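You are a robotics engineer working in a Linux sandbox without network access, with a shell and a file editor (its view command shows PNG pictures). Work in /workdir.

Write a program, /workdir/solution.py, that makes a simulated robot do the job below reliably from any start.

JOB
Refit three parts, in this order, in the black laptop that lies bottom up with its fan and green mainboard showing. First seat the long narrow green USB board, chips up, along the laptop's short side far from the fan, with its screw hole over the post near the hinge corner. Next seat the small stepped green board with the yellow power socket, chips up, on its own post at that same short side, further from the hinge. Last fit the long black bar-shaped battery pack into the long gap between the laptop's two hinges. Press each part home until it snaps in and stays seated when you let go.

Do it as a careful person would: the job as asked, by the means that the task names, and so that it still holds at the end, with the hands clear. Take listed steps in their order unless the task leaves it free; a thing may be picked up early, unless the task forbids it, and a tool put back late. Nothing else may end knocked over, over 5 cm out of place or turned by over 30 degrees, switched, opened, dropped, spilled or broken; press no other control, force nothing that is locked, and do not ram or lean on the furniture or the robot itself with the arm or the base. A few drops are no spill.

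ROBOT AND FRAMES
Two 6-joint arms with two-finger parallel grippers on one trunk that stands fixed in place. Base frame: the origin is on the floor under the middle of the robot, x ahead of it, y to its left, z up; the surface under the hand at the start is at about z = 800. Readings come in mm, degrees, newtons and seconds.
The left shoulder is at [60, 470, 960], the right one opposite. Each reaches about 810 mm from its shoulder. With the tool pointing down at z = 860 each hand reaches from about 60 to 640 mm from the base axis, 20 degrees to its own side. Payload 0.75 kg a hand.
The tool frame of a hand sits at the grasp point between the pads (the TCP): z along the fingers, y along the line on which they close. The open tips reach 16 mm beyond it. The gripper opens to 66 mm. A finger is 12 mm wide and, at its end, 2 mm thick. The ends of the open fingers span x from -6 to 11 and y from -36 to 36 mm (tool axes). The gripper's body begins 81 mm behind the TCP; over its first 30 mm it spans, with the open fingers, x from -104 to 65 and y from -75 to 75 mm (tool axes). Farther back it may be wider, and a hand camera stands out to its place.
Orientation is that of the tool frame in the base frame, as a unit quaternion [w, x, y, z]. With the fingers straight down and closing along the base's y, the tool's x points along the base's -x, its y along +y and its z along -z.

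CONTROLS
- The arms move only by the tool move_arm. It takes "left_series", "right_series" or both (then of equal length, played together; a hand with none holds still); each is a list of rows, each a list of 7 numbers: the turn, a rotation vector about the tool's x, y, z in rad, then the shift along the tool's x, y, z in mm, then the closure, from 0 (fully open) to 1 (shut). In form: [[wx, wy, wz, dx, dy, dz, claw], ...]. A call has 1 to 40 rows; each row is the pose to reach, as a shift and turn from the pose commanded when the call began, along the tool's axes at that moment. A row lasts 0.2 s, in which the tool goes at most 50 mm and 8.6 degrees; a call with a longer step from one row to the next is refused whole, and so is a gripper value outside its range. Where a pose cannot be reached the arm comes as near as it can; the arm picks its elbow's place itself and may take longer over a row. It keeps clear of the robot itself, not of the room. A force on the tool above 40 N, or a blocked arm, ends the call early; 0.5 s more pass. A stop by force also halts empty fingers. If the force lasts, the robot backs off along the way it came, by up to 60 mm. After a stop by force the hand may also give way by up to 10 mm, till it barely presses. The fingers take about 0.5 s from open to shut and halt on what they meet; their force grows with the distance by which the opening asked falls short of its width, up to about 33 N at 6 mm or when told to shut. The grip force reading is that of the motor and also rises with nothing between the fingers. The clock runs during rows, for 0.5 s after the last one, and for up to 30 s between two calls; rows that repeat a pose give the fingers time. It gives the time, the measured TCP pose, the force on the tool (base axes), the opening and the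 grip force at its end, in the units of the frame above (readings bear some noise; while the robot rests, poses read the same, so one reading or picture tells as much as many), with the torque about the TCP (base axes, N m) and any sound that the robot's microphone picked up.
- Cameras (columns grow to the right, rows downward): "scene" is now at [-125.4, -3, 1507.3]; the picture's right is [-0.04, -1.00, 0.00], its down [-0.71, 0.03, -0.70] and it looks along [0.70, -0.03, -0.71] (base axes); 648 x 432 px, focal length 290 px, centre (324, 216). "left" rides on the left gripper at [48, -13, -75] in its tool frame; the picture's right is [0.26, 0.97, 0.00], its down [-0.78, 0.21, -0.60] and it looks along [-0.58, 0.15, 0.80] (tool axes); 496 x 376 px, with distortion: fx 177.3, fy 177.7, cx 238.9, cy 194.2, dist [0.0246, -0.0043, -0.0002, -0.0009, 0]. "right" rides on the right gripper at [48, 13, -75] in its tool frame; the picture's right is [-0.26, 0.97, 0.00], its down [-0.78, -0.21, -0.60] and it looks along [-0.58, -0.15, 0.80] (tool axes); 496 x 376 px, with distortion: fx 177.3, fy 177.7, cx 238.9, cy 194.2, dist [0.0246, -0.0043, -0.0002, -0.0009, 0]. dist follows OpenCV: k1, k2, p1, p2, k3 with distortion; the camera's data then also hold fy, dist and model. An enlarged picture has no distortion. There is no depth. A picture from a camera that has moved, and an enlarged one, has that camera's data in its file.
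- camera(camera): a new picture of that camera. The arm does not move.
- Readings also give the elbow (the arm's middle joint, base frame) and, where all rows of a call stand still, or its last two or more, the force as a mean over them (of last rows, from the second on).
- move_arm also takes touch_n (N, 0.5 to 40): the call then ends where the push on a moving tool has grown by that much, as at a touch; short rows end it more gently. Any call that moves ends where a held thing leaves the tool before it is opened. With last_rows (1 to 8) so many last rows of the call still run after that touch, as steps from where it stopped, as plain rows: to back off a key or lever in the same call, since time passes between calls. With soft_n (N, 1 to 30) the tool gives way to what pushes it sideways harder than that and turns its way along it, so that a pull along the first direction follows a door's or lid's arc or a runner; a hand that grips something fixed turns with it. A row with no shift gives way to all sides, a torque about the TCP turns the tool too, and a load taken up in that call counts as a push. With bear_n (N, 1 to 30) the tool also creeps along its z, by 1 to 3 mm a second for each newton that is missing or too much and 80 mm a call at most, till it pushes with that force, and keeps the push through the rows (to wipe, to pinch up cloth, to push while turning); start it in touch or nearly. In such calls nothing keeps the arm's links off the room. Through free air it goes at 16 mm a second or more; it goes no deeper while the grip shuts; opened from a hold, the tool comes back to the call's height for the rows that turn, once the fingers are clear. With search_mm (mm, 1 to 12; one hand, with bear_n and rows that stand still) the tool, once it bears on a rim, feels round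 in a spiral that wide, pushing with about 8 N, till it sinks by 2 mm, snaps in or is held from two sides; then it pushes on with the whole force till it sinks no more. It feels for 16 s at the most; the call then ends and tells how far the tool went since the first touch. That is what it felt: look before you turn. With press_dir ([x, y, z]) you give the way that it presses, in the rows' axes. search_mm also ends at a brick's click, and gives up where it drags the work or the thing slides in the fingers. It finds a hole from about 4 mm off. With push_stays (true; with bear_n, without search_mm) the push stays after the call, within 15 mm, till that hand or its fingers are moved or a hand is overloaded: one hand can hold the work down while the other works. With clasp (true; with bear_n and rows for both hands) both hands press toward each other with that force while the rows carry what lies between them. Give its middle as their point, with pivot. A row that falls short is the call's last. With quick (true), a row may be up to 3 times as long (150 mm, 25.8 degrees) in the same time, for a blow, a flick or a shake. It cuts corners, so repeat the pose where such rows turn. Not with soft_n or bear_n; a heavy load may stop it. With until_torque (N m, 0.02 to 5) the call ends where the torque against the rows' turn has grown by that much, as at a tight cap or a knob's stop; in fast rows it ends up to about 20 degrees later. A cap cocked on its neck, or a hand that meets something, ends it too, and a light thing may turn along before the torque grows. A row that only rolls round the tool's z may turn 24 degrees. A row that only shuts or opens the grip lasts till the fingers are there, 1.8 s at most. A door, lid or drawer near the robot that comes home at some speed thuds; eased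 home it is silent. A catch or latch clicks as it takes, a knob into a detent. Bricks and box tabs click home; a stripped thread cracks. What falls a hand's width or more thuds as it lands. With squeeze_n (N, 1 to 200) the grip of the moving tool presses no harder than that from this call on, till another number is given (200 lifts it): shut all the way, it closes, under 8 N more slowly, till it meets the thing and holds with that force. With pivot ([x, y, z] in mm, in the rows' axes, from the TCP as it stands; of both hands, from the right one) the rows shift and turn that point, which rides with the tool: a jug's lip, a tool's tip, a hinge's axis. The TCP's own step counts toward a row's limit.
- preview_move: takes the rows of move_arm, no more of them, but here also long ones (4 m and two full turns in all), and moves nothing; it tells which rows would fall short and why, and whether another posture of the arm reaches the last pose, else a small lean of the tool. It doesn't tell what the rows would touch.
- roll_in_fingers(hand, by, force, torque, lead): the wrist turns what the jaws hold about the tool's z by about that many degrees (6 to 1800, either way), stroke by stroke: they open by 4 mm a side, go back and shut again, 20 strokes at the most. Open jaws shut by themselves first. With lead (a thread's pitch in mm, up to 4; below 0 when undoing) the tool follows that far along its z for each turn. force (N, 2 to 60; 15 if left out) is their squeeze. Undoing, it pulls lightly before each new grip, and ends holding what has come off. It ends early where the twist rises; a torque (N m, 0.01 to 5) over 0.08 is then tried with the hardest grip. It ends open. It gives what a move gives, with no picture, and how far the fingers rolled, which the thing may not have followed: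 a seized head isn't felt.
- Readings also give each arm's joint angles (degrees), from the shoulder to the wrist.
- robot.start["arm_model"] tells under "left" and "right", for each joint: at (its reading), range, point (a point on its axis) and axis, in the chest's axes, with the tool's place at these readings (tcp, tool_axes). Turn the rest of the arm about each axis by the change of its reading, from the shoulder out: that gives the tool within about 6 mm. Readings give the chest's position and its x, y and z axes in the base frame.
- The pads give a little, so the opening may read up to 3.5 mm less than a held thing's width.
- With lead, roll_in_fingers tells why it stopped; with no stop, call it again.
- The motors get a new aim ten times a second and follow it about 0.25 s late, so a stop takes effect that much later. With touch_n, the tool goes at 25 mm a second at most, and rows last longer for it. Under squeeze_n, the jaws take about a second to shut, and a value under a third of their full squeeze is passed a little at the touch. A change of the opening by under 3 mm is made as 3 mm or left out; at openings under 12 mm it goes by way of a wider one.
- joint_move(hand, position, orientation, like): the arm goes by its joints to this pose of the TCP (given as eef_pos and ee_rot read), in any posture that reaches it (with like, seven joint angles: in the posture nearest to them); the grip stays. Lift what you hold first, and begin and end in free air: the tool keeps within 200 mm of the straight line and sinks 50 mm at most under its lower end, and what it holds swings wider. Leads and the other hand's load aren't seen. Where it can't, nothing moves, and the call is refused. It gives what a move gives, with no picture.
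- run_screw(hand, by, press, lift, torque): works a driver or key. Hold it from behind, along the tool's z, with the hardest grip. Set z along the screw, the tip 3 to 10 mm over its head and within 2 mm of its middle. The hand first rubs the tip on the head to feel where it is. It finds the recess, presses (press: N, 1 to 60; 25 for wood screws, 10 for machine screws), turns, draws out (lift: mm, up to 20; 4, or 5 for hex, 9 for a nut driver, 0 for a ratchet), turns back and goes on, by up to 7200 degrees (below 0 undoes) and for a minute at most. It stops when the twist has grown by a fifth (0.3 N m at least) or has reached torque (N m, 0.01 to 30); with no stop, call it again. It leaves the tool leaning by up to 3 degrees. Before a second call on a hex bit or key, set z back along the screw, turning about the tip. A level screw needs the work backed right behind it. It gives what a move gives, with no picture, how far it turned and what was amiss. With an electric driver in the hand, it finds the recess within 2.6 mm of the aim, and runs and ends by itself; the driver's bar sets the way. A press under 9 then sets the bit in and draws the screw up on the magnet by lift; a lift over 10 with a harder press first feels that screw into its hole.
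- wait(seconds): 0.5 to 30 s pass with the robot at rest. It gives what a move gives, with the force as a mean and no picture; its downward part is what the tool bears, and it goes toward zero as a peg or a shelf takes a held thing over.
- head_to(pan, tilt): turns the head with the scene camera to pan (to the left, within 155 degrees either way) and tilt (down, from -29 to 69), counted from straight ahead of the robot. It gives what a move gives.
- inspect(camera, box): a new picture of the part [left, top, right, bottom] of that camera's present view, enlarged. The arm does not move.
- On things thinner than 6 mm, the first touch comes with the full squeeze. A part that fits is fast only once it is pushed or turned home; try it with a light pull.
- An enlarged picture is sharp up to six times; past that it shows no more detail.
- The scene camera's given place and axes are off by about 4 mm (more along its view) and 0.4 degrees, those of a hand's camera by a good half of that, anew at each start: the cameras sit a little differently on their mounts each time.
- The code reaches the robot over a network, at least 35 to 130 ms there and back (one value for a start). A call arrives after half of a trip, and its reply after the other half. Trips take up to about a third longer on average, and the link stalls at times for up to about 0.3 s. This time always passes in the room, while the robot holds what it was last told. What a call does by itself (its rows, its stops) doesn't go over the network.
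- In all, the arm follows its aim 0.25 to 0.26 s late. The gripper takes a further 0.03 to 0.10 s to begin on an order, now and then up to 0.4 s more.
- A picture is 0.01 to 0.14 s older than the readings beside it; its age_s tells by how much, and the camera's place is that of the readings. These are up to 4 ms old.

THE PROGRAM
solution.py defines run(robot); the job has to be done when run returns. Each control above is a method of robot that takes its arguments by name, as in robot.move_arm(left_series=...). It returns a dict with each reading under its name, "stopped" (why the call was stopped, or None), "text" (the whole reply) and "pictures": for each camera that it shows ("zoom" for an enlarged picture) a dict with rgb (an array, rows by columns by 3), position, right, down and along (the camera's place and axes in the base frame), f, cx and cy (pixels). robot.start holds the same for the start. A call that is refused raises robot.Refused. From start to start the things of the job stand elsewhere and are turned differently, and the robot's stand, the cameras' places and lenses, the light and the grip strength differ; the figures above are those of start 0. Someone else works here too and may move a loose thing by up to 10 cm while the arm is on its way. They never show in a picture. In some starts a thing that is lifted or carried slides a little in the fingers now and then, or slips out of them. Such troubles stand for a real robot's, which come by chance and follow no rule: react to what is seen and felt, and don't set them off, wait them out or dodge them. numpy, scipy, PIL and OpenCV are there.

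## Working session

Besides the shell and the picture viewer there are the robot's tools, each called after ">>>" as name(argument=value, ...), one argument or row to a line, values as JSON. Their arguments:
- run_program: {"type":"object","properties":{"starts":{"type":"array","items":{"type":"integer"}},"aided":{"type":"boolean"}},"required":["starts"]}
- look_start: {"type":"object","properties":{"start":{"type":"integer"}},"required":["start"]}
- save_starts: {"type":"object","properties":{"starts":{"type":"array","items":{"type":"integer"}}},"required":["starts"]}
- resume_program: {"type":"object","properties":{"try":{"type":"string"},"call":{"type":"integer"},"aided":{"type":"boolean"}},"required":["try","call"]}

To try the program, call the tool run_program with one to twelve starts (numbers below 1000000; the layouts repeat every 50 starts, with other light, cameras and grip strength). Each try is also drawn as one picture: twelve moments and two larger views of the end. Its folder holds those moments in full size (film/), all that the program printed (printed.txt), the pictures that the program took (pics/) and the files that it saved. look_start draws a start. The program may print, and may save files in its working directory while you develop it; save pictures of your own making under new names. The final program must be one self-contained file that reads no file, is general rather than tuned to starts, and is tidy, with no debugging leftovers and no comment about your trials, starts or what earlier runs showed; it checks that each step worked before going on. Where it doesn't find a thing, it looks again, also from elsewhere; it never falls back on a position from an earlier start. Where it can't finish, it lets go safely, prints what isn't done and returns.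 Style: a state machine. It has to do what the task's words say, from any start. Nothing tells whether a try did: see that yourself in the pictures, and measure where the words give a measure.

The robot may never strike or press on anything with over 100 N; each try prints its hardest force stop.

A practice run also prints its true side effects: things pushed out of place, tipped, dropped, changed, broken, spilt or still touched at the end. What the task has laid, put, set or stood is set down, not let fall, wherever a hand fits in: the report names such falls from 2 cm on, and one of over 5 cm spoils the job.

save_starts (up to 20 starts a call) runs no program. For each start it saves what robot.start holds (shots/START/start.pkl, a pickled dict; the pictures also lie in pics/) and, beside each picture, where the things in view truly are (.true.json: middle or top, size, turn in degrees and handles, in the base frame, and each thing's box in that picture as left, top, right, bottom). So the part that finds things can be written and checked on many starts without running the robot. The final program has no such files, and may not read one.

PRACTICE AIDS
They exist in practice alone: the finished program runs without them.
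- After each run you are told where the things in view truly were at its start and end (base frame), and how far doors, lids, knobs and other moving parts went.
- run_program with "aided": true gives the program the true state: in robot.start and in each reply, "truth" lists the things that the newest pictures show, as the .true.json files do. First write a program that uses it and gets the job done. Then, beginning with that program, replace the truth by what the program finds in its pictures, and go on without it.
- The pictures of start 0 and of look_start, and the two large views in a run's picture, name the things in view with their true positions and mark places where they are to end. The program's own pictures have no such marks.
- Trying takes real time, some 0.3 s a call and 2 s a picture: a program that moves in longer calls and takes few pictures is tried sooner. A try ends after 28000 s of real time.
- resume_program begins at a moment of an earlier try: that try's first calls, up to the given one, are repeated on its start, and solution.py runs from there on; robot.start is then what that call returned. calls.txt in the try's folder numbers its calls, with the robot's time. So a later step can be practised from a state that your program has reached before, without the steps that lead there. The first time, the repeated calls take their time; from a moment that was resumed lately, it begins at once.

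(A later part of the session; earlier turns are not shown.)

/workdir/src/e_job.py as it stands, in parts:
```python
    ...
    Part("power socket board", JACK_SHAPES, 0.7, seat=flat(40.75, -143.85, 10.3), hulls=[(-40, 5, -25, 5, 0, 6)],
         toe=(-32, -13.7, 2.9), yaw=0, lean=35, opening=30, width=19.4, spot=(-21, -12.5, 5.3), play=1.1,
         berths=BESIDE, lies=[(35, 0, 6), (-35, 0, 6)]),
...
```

```bash
cd /workdir && ./lg 064 111 | awk '/== grasp/{p=1} p' | grep -v search | cut -c1-130 | sed -n 7,60p; ./ss 064 209 229 212
```

```text
13 g 0.80 [-0.5 -0.8 -0] [-0.2 0.2 -0.3] F [-6.83 -4.19 5.15] 30.0
14 g 0.77*10 [-0.9 -0.1 -0.5] [0 0 0.4] F [-4.37 -2.46 4.57] 20.0
== carry 43.1 jack
cant [0 0] bend 48 now [33 44 79 -45 31 -109]
 !! 46.0 move_arm ['stopped in row 7 (right hand): the held thing left the tool; the commanded pose is now the measured one'] None
>>> carry: the right arm was stopped: stopped in row 7 (right hand): the held thing left the tool; the commanded pose is now the m
== recover 46.0 jack
== survey 59.9 jack
spot laptop 16 [605.86 38.26 800 0 0 19.74] 0.94
spot jack 18 [646.36 -187.59 800 0 0 3.07] 0.90
== plan 61.1 jack
plan right lean 41 False [63, 50]
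== approach 61.1 jack
grasp_pose [-0 -41 -0] bend 70
== grasp 77.3 jack
20 g 0.80 [-5.1 5.4 55.9] [1.9 1.4 -3.6] F [-4.49 -2.84 3.34] 30.8
21 g 0.79 [-2.8 1.1 15.5] [-0.2 -0.1 -0.2] F [5.24 2.63 -2.6] 30.8
22 g 0.79 [-0.8 -0.1 7.2] [-0.2 0.2 -0.1] F [-14.55 -8.4 5.3] 30.8
23 g 0.79 [-0.3 0.4 4.8] [-0.1 0.4 0.1] F [-5.13 -2.62 5.49] 30.8
24 g 0.79 [-0.2 0.4 3.3] [-0.2 0.5 0] F [-4.32 -3.03 4.74] 30.8
25 g 0.79 [-0.2 -0.1 2.4] [-0.3 0.3 -0] F [0.56 1.09 5.45] 30.8
26 g 0.79 [-0.9 -0.5 -0.9] [-0.4 0.2 -0.1] F [-5.62 -2.92 5.37] 30.8
27 g 0.76*10 [0.2 -0 -1.1] [0.5 0.7 0.6] F [-5.63 -3.12 4.36] 20.4
== carry 93.6 jack
cant [0 0] bend 47 now [31 44 81 -45 28 -113]
== land 98.1 jack
cant [0 0] bend 46 now [33 57 47 -12 38 -159]
28 s 0.73*10 0.93*4 [-2.2 4.6 22.3] [-1.1 -0.8 2] toe [-31.9 -13.7 1.7] F [-24.42 -16.69 1.68] 20.4
29 s 0.69*10 0.91 [-0.9 0.2 8.7] [-0.4 -0.3 -0] toe [-31.9 -13.7 1.9] F [-27.36 -17.81 1.88] 20.4
30 s 0.70*10 0.91 [0.5 0.1 7.6] [-0.1 -0.2 0.1] toe [-31.7 -13.6 1.1] F [-12.92 -8.79 4.32] 20.4
31 s 0.71*10 0.91 [0.5 0.2 7.3] [0 0.1 0.2] toe [-31.5 -13.6 0.6] F [2.46 1.79 4.62] 20.4
32 s 0.68*10 0.91 [0.5 -0 5.2] [-0.7 -0.4 -0.4] toe [-31.8 -13.6 1.3] F [-9.19 -5.93 4.26] 20.4
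== release 104.1 jack
== inspect 108.3 jack
34 s 0.78*4 0.94 [0.5 0 1.1] [-1.7 -3.9 -0.2] toe [-29.5 -15 29.9] F [5.63 3.39 -7.82] 40.4
== press 110.2 jack
tip 18 lean 44 bend 48
36 s 0.76*10 0.94 [0.8 -0 0.4] [-2.1 -5 -0.1] toe [-21.3 -10.2 21.5] F [27.9 18.76 -6.54] 40.4
 !! 125.0 move_arm ['heard: snap'] snap None
 push 4 F [5.11 2.85 9.75] [682.2 -108.9 810.3]
 push 1 F [1.68 1.81 6.94] [682.1 -108.5 810.3]
== inspect 128.6 jack
38 s 0.75*10 0.95 [0.1 0 -0.7] [-0.4 -0.6 0.2] toe [-21.9 -12.9 31.7] F [10.87 7.72 -7.44] 40.0
== next_part 130.5 jack
== finish 132.4 
>>> All three parts are seated.
end 143.0
#### 209
plan right lean 35 False [65, 49]
   grasp(7): 14 g 0.78*10 [-0.5 -0.1 0.7] [-0.2 -0 0.4] 20.1 grasp_pose [-0 -35 -0] bend 63
   rel(7): 21 s 0.76*10 0.94 [-0.5 -0.2 1.5] [-0.5 -1 0.7] toe [-32.6 -13.9 3.4] 20.1 cant [0 0] bend 46
   lie: 23 s 0.82 0.92 [0.4 0.3 1] [-0.2 -1.6 2.4] toe [-33.2 -12.1 32.2] 40.1
tip 17 lean 34 bend 61
   snap
   lie: 27 s 0.78 0.93 [-0.1 0.1 -0.5] [-0.5 -0.5 -0.6] toe [-20.9 -9.6 33.1] 40.1
>>> All three parts are seated.
end 96.7
#### 229
plan right lean 35 False [75, 61]
   grasp(8): 15 g 0.83 [0.9 -0.1 -0.7] [0.1 0.5 -0.1] 20.1 grasp_pose [-0 -35 -0] bend 77
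   rel(10): 25 s 0.82 0.95 [-0.9 -0.5 5.7] [-0.9 0.5 -0.4] toe [-31 -13.8 2.2] 20.1 cant [0 0] bend 64
   lie: 27 s 0.85*4 0.97 [-0.1 -0 1] [-1.3 -3.6 -0.7] toe [-29.9 -15.7 34.9] 40.3
tip 0 lean 31 bend 58
   snap
   lie: 31 s 0.84 0.97 [-0 0.1 -0.1] [-0.6 -0.4 -0.7] toe [-20.1 -9.9 30.7] 40.0
>>> All three parts are seated.
end 96.9
#### 212
plan right lean 41 False [71, 47]
   grasp(6): 13 g 0.80 [0.3 -0.1 1] [-0.4 -0.1 0.1] 20.0 grasp_pose [-0 -41 -0] bend 68
   rel(7): 20 s 0.77*10 0.92 [-0.2 0.3 2] [3.8 -0.4 0] toe [-31.7 -13.8 3.9] 20.0 cant [4 0] bend 44
   lie: 22 s 0.83 0.95 [-0.2 0.3 1.5] [-0.1 -2.3 -0.3] toe [-29.8 -13.2 28] 40.0
tip 19 lean 45 bend 58
   snap
   lie: 26 s 0.78 0.96 [-0 -0 -0] [-0.6 -0.1 -0] toe [-22.8 -9.4 32] 40.5
>>> All three parts are seated.
end 92.0
```

```bash
cd /workdir && sed -i 's/opening=30, width=19.4,/opening=30, width=20,/' src/e_job.py && ./mk src/x_debug.py && rm -rf runs/0[0-4]*/pics runs/05[0-6]*/pics 2>/dev/null
```

```text
(no output)
```

>>> run_program(
  starts=[250,252,253,254,256,258,260,261,263,264,268,273],
)

```text
start 250: the program ran to its end; ended at 220 s after 176 calls; force stops 0; side effects: none; picture: runs/065_start250/film.png
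truly, at the start (base frame, mm): opened laptop middle [495.0, 77.0, 814.0], turned -91.0 degrees; cooling fan middle [464.0, 189.0, 814.0], turned to -0.0 degrees (shut 0.0, open 360.0); laptop battery pack middle [333.0, 100.0, 809.0], turned -90.0 degrees; laptop lid middle [504.0, 77.0, 803.0], turned to -0.0 degrees (shut 0.0, open 135.0); clock battery middle [550.0, 240.0, 819.0], turned -91.0 degrees; black aerial lead middle [493.0, -22.0, 811.0]; grey aerial lead middle [498.0, -25.0, 811.0]; usb board middle [460.0, -199.0, 803.0], turned -90.0 degrees; power jack board middle [578.0, -192.0, 803.0], turned -90.0 degrees; wireless card middle [662.0, -348.0, 801.0], turned -78.0 degrees
truly, at the end (base frame, mm): opened laptop middle [495.0, 77.0, 814.0], turned -91.0 degrees; clock battery middle [550.0, 240.0, 819.0], turned -91.0 degrees; cooling fan middle [464.0, 189.0, 814.0], turned to 0.0 degrees (shut 0.0, open 360.0); wireless card middle [662.0, -348.0, 801.0], turned -78.0 degrees; usb board middle [437.0, -73.0, 815.0], turned -91.0 degrees; power jack board middle [515.0, -77.0, 814.0], turned -92.0 degrees; nylon spudger middle [607.0, 619.0, 802.0], turned -89.0 degrees; grey aerial lead middle [498.0, -24.0, 811.0]; laptop battery pack middle [395.0, 79.0, 816.0], turned -91.0 degrees; black aerial lead middle [493.0, -22.0, 811.0]; laptop lid middle [503.0, 77.0, 803.0], turned to -0.0 degrees (shut 0.0, open 135.0); dust brush middle [635.0, 625.0, 808.0], turned -86.0 degrees; red tester screwdriver middle [800.0, -438.0, 811.0], turned -123.0 degrees
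truly, parts that move: cooling fan turns from 0 (shut) to 360 (open) degrees: -0 at the start, -0 to -0 on the way, 0 at the end; laptop lid turns from 0 (shut) to 135 (open) degrees: -0 at the start, -0 to -0 on the way, -0 at the end; right top drawer slides from 0 (shut) to 340 (open) mm: 0 at the start, 0 to 0 on the way, 0 at the end
All three parts are seated.

start 252: the program ran to its end; ended at 274 s after 229 calls; force stops 0; side effects: none; picture: runs/065_start252/film.png
truly, at the start (base frame, mm): opened laptop middle [523.0, 130.0, 814.0], turned -93.0 degrees; laptop battery pack middle [333.0, 150.0, 809.0], turned -90.0 degrees; usb board middle [460.0, -149.0, 803.0], turned -90.0 degrees; cooling fan middle [496.0, 243.0, 814.0], turned to -0.0 degrees (shut 0.0, open 360.0); laptop lid middle [532.0, 129.0, 803.0], turned to -0.0 degrees (shut 0.0, open 135.0); power jack board middle [578.0, -142.0, 803.0], turned -90.0 degrees; clock battery middle [584.0, 291.0, 819.0], turned -93.0 degrees
truly, at the end (base frame, mm): opened laptop middle [523.0, 130.0, 814.0], turned -93.0 degrees; cooling fan middle [496.0, 243.0, 814.0], turned to 0.0 degrees (shut 0.0, open 360.0); clock battery middle [583.0, 291.0, 819.0], turned -93.0 degrees; wireless card middle [662.0, -298.0, 801.0], turned -78.0 degrees; laptop battery pack middle [422.0, 136.0, 816.0], turned -93.0 degrees; laptop lid middle [531.0, 130.0, 803.0], turned to -0.0 degrees (shut 0.0, open 135.0); usb board middle [460.0, -18.0, 815.0], turned -93.0 degrees; power jack board middle [538.0, -25.0, 814.0], turned -90.0 degrees; nylon spudger middle [607.0, 669.0, 802.0], turned -89.0 degrees; red tester screwdriver middle [800.0, -388.0, 811.0], turned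 -123.0 degrees; dust brush middle [635.0, 675.0, 808.0], turned -86.0 degrees
truly, parts that move: cooling fan turns from 0 (shut) to 360 (open) degrees: -0 at the start, -0 to -0 on the way, 0 at the end; laptop lid turns from 0 (shut) to 135 (open) degrees: -0 at the start, -0 to -0 on the way, -0 at the end; right top drawer slides from 0 (shut) to 340 (open) mm: 0 at the start, 0 to 0 on the way, 0 at the end
carry: the left arm was stopped: stopped in row 6 (left hand): the held thing left the tool; the commanded pose is now the measured one
All three parts are seated.

start 253: the program ran to its end; ended at 346 s after 285 calls; force stops 0; side effects: none; picture: runs/065_start253/film.png
truly, at the start (base frame, mm): opened laptop middle [534.0, 197.0, 814.0], turned -93.0 degrees; usb board middle [460.0, -99.0, 803.0], turned -90.0 degrees; power jack board middle [578.0, -92.0, 803.0], turned -90.0 degrees; laptop battery pack middle [333.0, 200.0, 809.0], turned -90.0 degrees; nylon spudger middle [607.0, 719.0, 802.0], turned -89.0 degrees; dust brush middle [635.0, 725.0, 808.0], turned -86.0 degrees; wireless card middle [662.0, -248.0, 801.0], turned -78.0 degrees; laptop lid middle [543.0, 197.0, 803.0], turned to -0.0 degrees (shut 0.0, open 135.0)
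truly, at the end (base frame, mm): opened laptop middle [534.0, 197.0, 814.0], turned -93.0 degrees; cooling fan middle [506.0, 310.0, 814.0], turned to -0.0 degrees (shut 0.0, open 360.0); laptop battery pack middle [433.0, 202.0, 816.0], turned -92.0 degrees; clock battery middle [593.0, 358.0, 819.0], turned -93.0 degrees; laptop lid middle [543.0, 197.0, 803.0], turned to -0.0 degrees (shut 0.0, open 135.0); wireless card middle [662.0, -248.0, 801.0], turned -78.0 degrees; usb board middle [472.0, 48.0, 815.0], turned -92.0 degrees; power jack board middle [550.0, 42.0, 814.0], turned -93.0 degrees; red tester screwdriver middle [800.0, -338.0, 811.0], turned -123.0 degrees
truly, parts that move: laptop lid turns from 0 (shut) to 135 (open) degrees: -0 at the start, -0 to -0 on the way, -0 at the end; cooling fan turns from 0 (shut) to 360 (open) degrees: -0 at the start, -0 to -0 on the way, -0 at the end; right top drawer slides from 0 (shut) to 340 (open) mm: 0 at the start, 0 to 0 on the way, 0 at the end
carry: the right arm was stopped: stopped in row 7 (right hand): the held thing left the tool; the commanded pose is now the measured one
All three parts are seated.

start 254: the program ran to its end; ended at 236 s after 193 calls; force stops 0; side effects: none; picture: runs/065_start254/film.png
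truly, at the start (base frame, mm): opened laptop middle [599.0, 88.0, 814.0], turned -78.0 degrees; laptop battery pack middle [383.0, 150.0, 809.0], turned -90.0 degrees; cooling fan middle [543.0, 190.0, 814.0], turned to -0.0 degrees (shut 0.0, open 360.0); usb board middle [510.0, -149.0, 803.0], turned -90.0 degrees; laptop lid middle [607.0, 90.0, 803.0], turned to -0.0 degrees (shut 0.0, open 135.0); clock battery middle [615.0, 259.0, 819.0], turned -78.0 degrees; power jack board middle [628.0, -142.0, 803.0], turned -90.0 degrees
truly, at the end (base frame, mm): opened laptop middle [598.0, 88.0, 814.0], turned -78.0 degrees; clock battery middle [614.0, 259.0, 819.0], turned -78.0 degrees; cooling fan middle [542.0, 190.0, 814.0], turned to 0.0 degrees (shut 0.0, open 360.0); wireless card middle [712.0, -298.0, 801.0], turned -78.0 degrees; usb board middle [576.0, -71.0, 815.0], turned -77.0 degrees; laptop battery pack middle [500.0, 67.0, 816.0], turned -78.0 degrees; power jack board middle [654.0, -57.0, 814.0], turned -78.0 degrees; laptop lid middle [606.0, 90.0, 803.0], turned to -0.0 degrees (shut 0.0, open 135.0); grey aerial lead middle [625.0, -10.0, 811.0]; nylon spudger middle [657.0, 669.0, 802.0], turned -89.0 degrees
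truly, parts that move: cooling fan turns from 0 (shut) to 360 (open) degrees: -0 at the start, -0 to -0 on the way, 0 at the end; laptop lid turns from 0 (shut) to 135 (open) degrees: -0 at the start, -0 to -0 on the way, -0 at the end; right top drawer slides from 0 (shut) to 340 (open) mm: 0 at the start, 0 to 0 on the way, 0 at the end; middle top drawer slides from 0 (shut) to 340 (open) mm: 0 at the start, 0 to 0 on the way, 0 at the end
All three parts are seated.

start 256: the program ran to its end; ended at 236 s after 195 calls; force stops 0; side effects: none; picture: runs/065_start256/film.png
truly, at the start (base frame, mm): opened laptop middle [518.0, 128.0, 814.0], turned -78.0 degrees; laptop battery pack middle [333.0, 200.0, 809.0], turned -90.0 degrees; usb board middle [460.0, -99.0, 803.0], turned -90.0 degrees; cooling fan middle [463.0, 230.0, 814.0], turned to -0.0 degrees (shut 0.0, open 360.0); laptop lid middle [526.0, 130.0, 803.0], turned to -0.0 degrees (shut 0.0, open 135.0); black aerial lead middle [538.0, 31.0, 811.0]; grey aerial lead middle [544.0, 30.0, 811.0]; power jack board middle [579.0, -92.0, 803.0], turned -90.0 degrees; clock battery middle [535.0, 299.0, 819.0], turned -78.0 degrees; wireless card middle [662.0, -248.0, 801.0], turned -78.0 degrees
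truly, at the end (base frame, mm): opened laptop middle [517.0, 128.0, 814.0], turned -78.0 degrees; clock battery middle [535.0, 299.0, 819.0], turned -78.0 degrees; cooling fan middle [462.0, 231.0, 814.0], turned to 0.0 degrees (shut 0.0, open 360.0); wireless card middle [662.0, -248.0, 801.0], turned -78.0 degrees; laptop battery pack middle [419.0, 108.0, 816.0], turned -78.0 degrees; laptop lid middle [525.0, 130.0, 803.0], turned to -0.0 degrees (shut 0.0, open 135.0); usb board middle [493.0, -31.0, 815.0], turned -78.0 degrees; power jack board middle [571.0, -17.0, 814.0], turned -82.0 degrees; red tester screwdriver middle [801.0, -338.0, 811.0], turned -123.0 degrees; black aerial lead middle [537.0, 32.0, 811.0]; grey aerial lead middle [543.0, 30.0, 811.0]
truly, parts that move: cooling fan turns from 0 (shut) to 360 (open) degrees: -0 at the start, -0 to -0 on the way, 0 at the end; laptop lid turns from 0 (shut) to 135 (open) degrees: -0 at the start, -0 to -0 on the way, -0 at the end; right top drawer slides from 0 (shut) to 340 (open) mm: 0 at the start, 0 to 0 on the way, 0 at the end
All three parts are seated.

start 258: the program ran to its end; ended at 243 s after 197 calls; force stops 0; side effects: none; picture: runs/065_start258/film.png
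truly, at the start (base frame, mm): opened laptop middle [574.0, 79.0, 814.0], turned -80.0 degrees; laptop battery pack middle [383.0, 100.0, 809.0], turned -90.0 degrees; usb board middle [510.0, -199.0, 803.0], turned -90.0 degrees; cooling fan middle [523.0, 183.0, 814.0], turned to -0.0 degrees (shut 0.0, open 360.0); power jack board middle [628.0, -192.0, 803.0], turned -90.0 degrees; laptop lid middle [582.0, 80.0, 803.0], turned to -0.0 degrees (shut 0.0, open 135.0); clock battery middle [597.0, 249.0, 819.0], turned -80.0 degrees; wireless card middle [712.0, -348.0, 801.0], turned -78.0 degrees
truly, at the end (base frame, mm): opened laptop middle [574.0, 79.0, 814.0], turned -80.0 degrees; clock battery middle [597.0, 250.0, 819.0], turned -80.0 degrees; cooling fan middle [522.0, 184.0, 814.0], turned to 0.0 degrees (shut 0.0, open 360.0); usb board middle [545.0, -79.0, 815.0], turned -79.0 degrees; wireless card middle [712.0, -348.0, 801.0], turned -78.0 degrees; power jack board middle [623.0, -68.0, 814.0], turned -77.0 degrees; laptop battery pack middle [475.0, 62.0, 816.0], turned -80.0 degrees; laptop lid middle [582.0, 81.0, 803.0], turned to -0.0 degrees (shut 0.0, open 135.0); dust brush middle [685.0, 625.0, 808.0], turned -86.0 degrees
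truly, parts that move: cooling fan turns from 0 (shut) to 360 (open) degrees: -0 at the start, -0 to -0 on the way, 0 at the end; laptop lid turns from 0 (shut) to 135 (open) degrees: -0 at the start, -0 to -0 on the way, -0 at the end; right top drawer slides from 0 (shut) to 340 (open) mm: 0 at the start, 0 to 0 on the way, 0 at the end
All three parts are seated.

start 260: the program ran to its end; ended at 241 s after 197 calls; force stops 0; side effects: none; picture: runs/065_start260/film.png
truly, at the start (base frame, mm): opened laptop middle [520.0, 130.0, 814.0], turned -75.0 degrees; usb board middle [460.0, -99.0, 803.0], turned -90.0 degrees; laptop battery pack middle [333.0, 200.0, 809.0], turned -90.0 degrees; black aerial lead middle [545.0, 34.0, 811.0]; power jack board middle [579.0, -92.0, 803.0], turned -90.0 degrees; grey aerial lead middle [551.0, 33.0, 811.0]; cooling fan middle [459.0, 229.0, 814.0], turned to -0.0 degrees (shut 0.0, open 360.0); laptop lid middle [528.0, 132.0, 803.0], turned to -0.0 degrees (shut 0.0, open 135.0); clock battery middle [528.0, 302.0, 819.0], turned -75.0 degrees; wireless card middle [662.0, -248.0, 801.0], turned -78.0 degrees
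truly, at the end (base frame, mm): opened laptop middle [519.0, 131.0, 814.0], turned -75.0 degrees; clock battery middle [528.0, 302.0, 819.0], turned -75.0 degrees; cooling fan middle [459.0, 230.0, 814.0], turned to 0.0 degrees (shut 0.0, open 360.0); wireless card middle [662.0, -248.0, 801.0], turned -78.0 degrees; laptop battery pack middle [422.0, 105.0, 816.0], turned -75.0 degrees; laptop lid middle [527.0, 133.0, 803.0], turned to -0.0 degrees (shut 0.0, open 135.0); usb board middle [504.0, -30.0, 815.0], turned -75.0 degrees; power jack board middle [581.0, -12.0, 814.0], turned -74.0 degrees; red tester screwdriver middle [801.0, -338.0, 811.0], turned -123.0 degrees
truly, parts that move: cooling fan turns from 0 (shut) to 360 (open) degrees: -0 at the start, -0 to -0 on the way, 0 at the end; laptop lid turns from 0 (shut) to 135 (open) degrees: -0 at the start, -0 to -0 on the way, -0 at the end; right top drawer slides from 0 (shut) to 340 (open) mm: 0 at the start, 0 to 0 on the way, 0 at the end
All three parts are seated.

start 261: the program ran to its end; ended at 223 s after 174 calls; force stops 0; side effects: none; picture: runs/065_start261/film.png
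truly, at the start (base frame, mm): opened laptop middle [606.0, 41.0, 814.0], turned -70.0 degrees; usb board middle [510.0, -199.0, 803.0], turned -90.0 degrees; nylon spudger middle [657.0, 619.0, 802.0], turned -89.0 degrees; dust brush middle [685.0, 625.0, 808.0], turned -86.0 degrees; left top drawer middle [520.0, 601.0, 635.0], slid to 0.0 (shut 0.0, open 360.0); laptop battery pack middle [383.0, 100.0, 809.0], turned -90.0 degrees; microfibre cloth middle [699.0, 822.0, 803.0], its own corners [[621.0, 898.0, 803.0], [624.0, 750.0, 803.0], [772.0, 749.0, 803.0], [769.0, 897.0, 803.0]], 100% lying open; power jack board middle [628.0, -192.0, 803.0], turned -90.0 degrees; black aerial lead middle [639.0, -52.0, 811.0]; grey aerial lead middle [646.0, -53.0, 811.0]
truly, at the end (base frame, mm): opened laptop middle [606.0, 41.0, 814.0], turned -70.0 degrees; usb board middle [605.0, -120.0, 815.0], turned -70.0 degrees; cooling fan middle [537.0, 135.0, 814.0], turned to -0.0 degrees (shut 0.0, open 360.0); wireless card middle [712.0, -348.0, 801.0], turned -78.0 degrees; power jack board middle [680.0, -95.0, 814.0], turned -70.0 degrees; laptop battery pack middle [511.0, 7.0, 816.0], turned -70.0 degrees; black aerial lead middle [639.0, -52.0, 811.0]; nylon spudger middle [657.0, 619.0, 802.0], turned -89.0 degrees; grey aerial lead middle [645.0, -52.0, 811.0]; dust brush middle [685.0, 625.0, 808.0], turned -86.0 degrees
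truly, parts that move: left top drawer slides from 0 (shut) to 360 (open) mm: 0 at the start, 0 to 0 on the way, 0 at the end; cooling fan turns from 0 (shut) to 360 (open) degrees: -0 at the start, -0 to -0 on the way, -0 at the end; laptop lid turns from 0 (shut) to 135 (open) degrees: -0 at the start, -0 to -0 on the way, -0 at the end; right top drawer slides from 0 (shut) to 340 (open) mm: 0 at the start, 0 to 0 on the way, 0 at the end
All three parts are seated.

start 263: the program ran to its end; ended at 310 s after 244 calls; force stops 0; side effects: none; picture: runs/065_start263/film.png
truly, at the start (base frame, mm): opened laptop middle [511.0, 154.0, 814.0], turned -90.0 degrees; laptop battery pack middle [333.0, 150.0, 809.0], turned -90.0 degrees; cooling fan middle [479.0, 266.0, 814.0], turned to -0.0 degrees (shut 0.0, open 360.0); usb board middle [460.0, -149.0, 803.0], turned -90.0 degrees; laptop lid middle [520.0, 154.0, 803.0], turned to -0.0 degrees (shut 0.0, open 135.0); clock battery middle [564.0, 318.0, 819.0], turned -90.0 degrees; power jack board middle [579.0, -142.0, 803.0], turned -90.0 degrees; wireless card middle [662.0, -298.0, 801.0], turned -78.0 degrees
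truly, at the end (base frame, mm): opened laptop middle [511.0, 154.0, 814.0], turned -90.0 degrees; cooling fan middle [479.0, 266.0, 814.0], turned to -0.0 degrees (shut 0.0, open 360.0); clock battery middle [564.0, 318.0, 819.0], turned -90.0 degrees; laptop battery pack middle [411.0, 155.0, 816.0], turned -90.0 degrees; wireless card middle [662.0, -298.0, 801.0], turned -78.0 degrees; laptop lid middle [519.0, 154.0, 803.0], turned to -0.0 degrees (shut 0.0, open 135.0); usb board middle [455.0, 3.0, 815.0], turned -90.0 degrees; power jack board middle [534.0, 0.0, 814.0], turned -90.0 degrees; nylon spudger middle [607.0, 670.0, 802.0], turned -89.0 degrees; red tester screwdriver middle [801.0, -388.0, 811.0], turned -123.0 degrees; dust brush middle [635.0, 675.0, 808.0], turned -86.0 degrees
truly, parts that move: cooling fan turns from 0 (shut) to 360 (open) degrees: -0 at the start, -0 to -0 on the way, -0 at the end; laptop lid turns from 0 (shut) to 135 (open) degrees: -0 at the start, -0 to -0 on the way, -0 at the end; right top drawer slides from 0 (shut) to 340 (open) mm: 0 at the start, 0 to 0 on the way, 0 at the end
carry: the right arm was stopped: stopped in row 7 (right hand): the held thing left the tool; the commanded pose is now the measured one
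carry: the right arm was stopped: stopped in row 8 (right hand): the held thing left the tool; the commanded pose is now the measured one
All three parts are seated.

start 264: the program ran to its end; ended at 222 s after 183 calls; force stops 0; side effects: none; picture: runs/065_start264/film.png
truly, at the start (base frame, mm): opened laptop middle [591.0, 79.0, 814.0], turned -70.0 degrees; laptop battery pack middle [383.0, 150.0, 809.0], turned -90.0 degrees; cooling fan middle [522.0, 173.0, 814.0], turned to -0.0 degrees (shut 0.0, open 360.0); usb board middle [510.0, -149.0, 803.0], turned -90.0 degrees; laptop lid middle [599.0, 82.0, 803.0], turned to -0.0 degrees (shut 0.0, open 135.0); clock battery middle [584.0, 251.0, 819.0], turned -70.0 degrees; power jack board middle [629.0, -142.0, 803.0], turned -90.0 degrees
truly, at the end (base frame, mm): opened laptop middle [591.0, 80.0, 814.0], turned -70.0 degrees; clock battery middle [584.0, 251.0, 819.0], turned -70.0 degrees; cooling fan middle [522.0, 173.0, 814.0], turned to -0.0 degrees (shut 0.0, open 360.0); usb board middle [591.0, -81.0, 815.0], turned -71.0 degrees; wireless card middle [712.0, -298.0, 801.0], turned -78.0 degrees; power jack board middle [665.0, -57.0, 814.0], turned -72.0 degrees; laptop battery pack middle [497.0, 46.0, 816.0], turned -70.0 degrees; laptop lid middle [599.0, 83.0, 803.0], turned to -0.0 degrees (shut 0.0, open 135.0); nylon spudger middle [657.0, 670.0, 802.0], turned -89.0 degrees
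truly, parts that move: cooling fan turns from 0 (shut) to 360 (open) degrees: -0 at the start, -0 to -0 on the way, -0 at the end; laptop lid turns from 0 (shut) to 135 (open) degrees: -0 at the start, -0 to -0 on the way, -0 at the end; right top drawer slides from 0 (shut) to 340 (open) mm: 0 at the start, 0 to 0 on the way, 0 at the end
All three parts are seated.

start 268: the program ran to its end; ended at 330 s after 269 calls; force stops 0; side effects: none; picture: runs/065_start268/film.png
truly, at the start (base frame, mm): opened laptop middle [548.0, 153.0, 814.0], turned -96.0 degrees; usb board middle [510.0, -99.0, 803.0], turned -90.0 degrees; laptop battery pack middle [383.0, 200.0, 809.0], turned -90.0 degrees; nylon spudger middle [657.0, 719.0, 802.0], turned -89.0 degrees; left top drawer middle [520.0, 701.0, 635.0], slid to 0.0 (shut 0.0, open 360.0); dust brush middle [685.0, 725.0, 808.0], turned -86.0 degrees; power jack board middle [628.0, -92.0, 803.0], turned -90.0 degrees; laptop lid middle [556.0, 152.0, 803.0], turned to -0.0 degrees (shut 0.0, open 135.0)
truly, at the end (base frame, mm): opened laptop middle [548.0, 153.0, 814.0], turned -96.0 degrees; cooling fan middle [526.0, 267.0, 814.0], turned to 0.0 degrees (shut 0.0, open 360.0); laptop battery pack middle [448.0, 163.0, 816.0], turned -96.0 degrees; laptop lid middle [556.0, 152.0, 803.0], turned to -0.0 degrees (shut 0.0, open 135.0); wireless card middle [712.0, -248.0, 801.0], turned -78.0 degrees; usb board middle [478.0, 8.0, 815.0], turned -96.0 degrees; power jack board middle [556.0, -2.0, 814.0], turned -97.0 degrees
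truly, parts that move: left top drawer slides from 0 (shut) to 360 (open) mm: 0 at the start, 0 to 0 on the way, 0 at the end; laptop lid turns from 0 (shut) to 135 (open) degrees: -0 at the start, -0 to -0 on the way, -0 at the end; cooling fan turns from 0 (shut) to 360 (open) degrees: -0 at the start, -0 to -0 on the way, 0 at the end; right top drawer slides from 0 (shut) to 340 (open) mm: 0 at the start, 0 to 0 on the way, 0 at the end
carry: the left arm was stopped: stopped in row 5 (left hand): the held thing left the tool; the commanded pose is now the measured one
the battery pack lies loose, 33 mm from its seat
carry: the left arm was stopped: stopped in row 6 (left hand): the held thing left the tool; the commanded pose is now the measured one
the battery pack lies loose, 41 mm from its seat
All three parts are seated.

start 273: the program ran to its end; ended at 219 s after 180 calls; force stops 0; side effects: none; picture: runs/065_start273/film.png
truly, at the start (base frame, mm): opened laptop middle [502.0, 159.0, 814.0], turned -72.0 degrees; laptop battery pack middle [283.0, 200.0, 809.0], turned -90.0 degrees; usb board middle [410.0, -99.0, 803.0], turned -90.0 degrees; cooling fan middle [436.0, 254.0, 814.0], turned to -0.0 degrees (shut 0.0, open 360.0); power jack board middle [528.0, -92.0, 803.0], turned -90.0 degrees; laptop lid middle [510.0, 162.0, 803.0], turned to -0.0 degrees (shut 0.0, open 135.0); clock battery middle [500.0, 331.0, 819.0], turned -72.0 degrees; wireless card middle [612.0, -248.0, 801.0], turned -78.0 degrees
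truly, at the end (base frame, mm): opened laptop middle [502.0, 159.0, 814.0], turned -72.0 degrees; clock battery middle [500.0, 331.0, 819.0], turned -72.0 degrees; cooling fan middle [436.0, 255.0, 814.0], turned to 0.0 degrees (shut 0.0, open 360.0); wireless card middle [612.0, -248.0, 801.0], turned -78.0 degrees; laptop lid middle [510.0, 162.0, 803.0], turned to -0.0 degrees (shut 0.0, open 135.0); laptop battery pack middle [406.0, 128.0, 816.0], turned -71.0 degrees; red tester screwdriver middle [750.0, -338.0, 811.0], turned -123.0 degrees; usb board middle [497.0, -2.0, 815.0], turned -72.0 degrees; power jack board middle [572.0, 20.0, 814.0], turned -74.0 degrees; nylon spudger middle [557.0, 719.0, 802.0], turned -89.0 degrees
truly, parts that move: cooling fan turns from 0 (shut) to 360 (open) degrees: -0 at the start, -0 to -0 on the way, 0 at the end; laptop lid turns from 0 (shut) to 135 (open) degrees: -0 at the start, -0 to -0 on the way, -0 at the end; right top drawer slides from 0 (shut) to 340 (open) mm: 0 at the start, 0 to 0 on the way, 0 at the end
All three parts are seated.
```

```bash
cd /workdir && ls && ./ss 065 253 263 | head -80
```

```text
dev
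lg
mk
old
pics
pp
runs
shots
sm
solution.py
src
ss
start0
tab.py
#### 253
plan right lean 38 False [96, 49]
   grasp(7): 22 g 0.81 [-0.8 -0.1 -0.5] [-0.1 -0.4 -0.2] 13.8 grasp_pose [-0 -38 -0] bend 99
>>> carry: the right arm was stopped: stopped in row 7 (right hand): the held thing left the tool; the commanded pose is
plan right lean 38 False [97, 49]
   grasp(6): 37 g 0.80 [-0.1 -0.1 -0.2] [-0.2 -0.2 -0.4] 13.8 grasp_pose [-0 -38 -0] bend 99
   rel(4): 41 s 0.79 0.91 [0.2 -0.4 2.5] [-0.7 0.3 0] toe [-9.1 -19.5 2.4] 13.8 cant [0 0] bend 47
   lie: 43 s 0.79 0.92 [0 -0.1 -0.1] [-0.5 0.2 0.3] toe [-8.6 -19.8 28.8] 32.7
tip 30 lean 35 bend 58
   snap
   lie: 47 s 0.79 0.91 [0 0.1 -0.1] [-0.4 0.2 0.2] toe [28.7 -9.3 26.7] 33.0
plan right lean 35 True [68, 0]
   grasp(8): 56 g 0.75*10 [-0.8 -0.1 0.3] [1.1 0.5 0.4] 20.1 grasp_pose [-0 -35 -0] bend 65
plan left lean 35 False [66, 58]
   grasp(8): 71 g 0.85 [-0.1 0 0.1] [0.6 0.8 -1.5] 20.1 grasp_pose [-0 -35 -0] bend 71
   rel(7): 78 s 0.76*10 0.80 [-0 0.3 3] [-0.3 0.3 0] toe [-32.3 -13.5 4.4] 20.1 cant [0 0] bend 56
   lie: 80 s 0.81 0.77*10 [0.1 0.4 1] [0.4 -1.7 -1.1] toe [-30.3 -13.9 28.6] 40.2
tip -8 lean 33 bend 59
   snap
   lie: 84 s 0.79 0.73*10 [-0.1 0 -0.4] [-0 -0.2 -0.9] toe [-21 -11.3 34.2] 39.9
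plan left lean 25 False [80, 104]
   grasp(9): 94 g 0.85 [-0.2 0.1 -0.3] [0.8 0.6 -0.1] 18.9 grasp_pose [-20 -20 -88] bend 95
   snap
   rel(6): 100 s 0.83 0.89 [0.4 -0.2 2.6] [0 0.1 0.5] toe [-0.1 -5 7.4] 18.6 cant [0 0] bend 103
   lie: 102 s 0.80 0.91 [0.6 -0 0.4] [0.1 0.8 0.5] toe [0.7 -6.2 32.2] 46.2
>>> All three parts are seated.
end 346.4
#### 263
plan right lean 35 False [84, 71]
   grasp(6): 21 g 0.88 [0.4 -0.1 -0.2] [0.4 -0.2 -0.1] 13.7 grasp_pose [-0 -35 -0] bend 81
>>> carry: the right arm was stopped: stopped in row 7 (right hand): the held thing left the tool; the commanded pose is
plan right lean 35 False [83, 71]
   grasp(7): 37 g 0.88 [-0.3 -0.1 -0.4] [0.4 -0.1 -0.4] 13.9 grasp_pose [-0 -35 -0] bend 81
>>> carry: the right arm was stopped: stopped in row 8 (right hand): the held thing left the tool; the commanded pose is
plan right lean 35 False [92, 71]
   grasp(7): 53 g 0.87 [0.5 -0.1 0.1] [0.6 -0 -0.3] 13.9 grasp_pose [-0 -35 -0] bend 93
   rel(4): 57 s 0.86 0.95 [0.5 0.5 1.2] [0.2 -0.7 0.8] toe [-8.5 -19.5 2.6] 13.9 cant [0 0] bend 73
   lie: 59 s 0.85 0.95 [0 -0.1 -0.4] [-0.4 -0.1 0.6] toe [-7.1 -17.1 29.9] 32.9
tip -1 lean 35 bend 61
   snap
   lie: 63 s 0.84 0.95 [-0 0 -0.4] [-0.5 -0 0.6] toe [28.3 -8.5 28.9] 33.1
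plan right lean 38 False [82, 49]
   grasp(6): 70 g 0.82 [-0.3 -0.2 -0.2] [-0.7 -0.2 -0.2] 20.4 grasp_pose [-0 -38 -0] bend 82
   rel(4): 74 s 0.80 0.77*10 [-0.2 -0.3 2.2] [0 -0.2 -0] toe [-32.3 -13.8 2.5] 20.4 cant [0 0] bend 50
   lie: 76 s 0.83 0.79 [0 -0.2 1] [-0.2 -2.9 0] toe [-30.4 -13.3 30] 40.3
tip 19 lean 32 bend 58
   snap
   lie: 80 s 0.82 0.83 [-0.1 -0 -0.1] [-0.8 -0.3 -0.2] toe [-20.1 -12.4 30.6] 40.1
plan left lean 25 False [77, 100]
   grasp(7): 88 g 0.83 [-0.4 -0.3 0] [-0.4 -0.2 0.1] 19.0 grasp_pose [-20 -20 -88] bend 84
   snap
   rel(6): 94 s 0.88 0.93 [0.6 -0.4 1.8] [0 0.4 0] toe [-0.3 -5.3 10] 18.7 cant [0 0] bend 103
   lie: 96 s 0.77*10 0.94 [1.9 0.1 0.1] [-0.4 -5.5 0.1] toe [2.6 -6.6 37.6] 46.1
>>> All three parts are seated.
end 310.3
```

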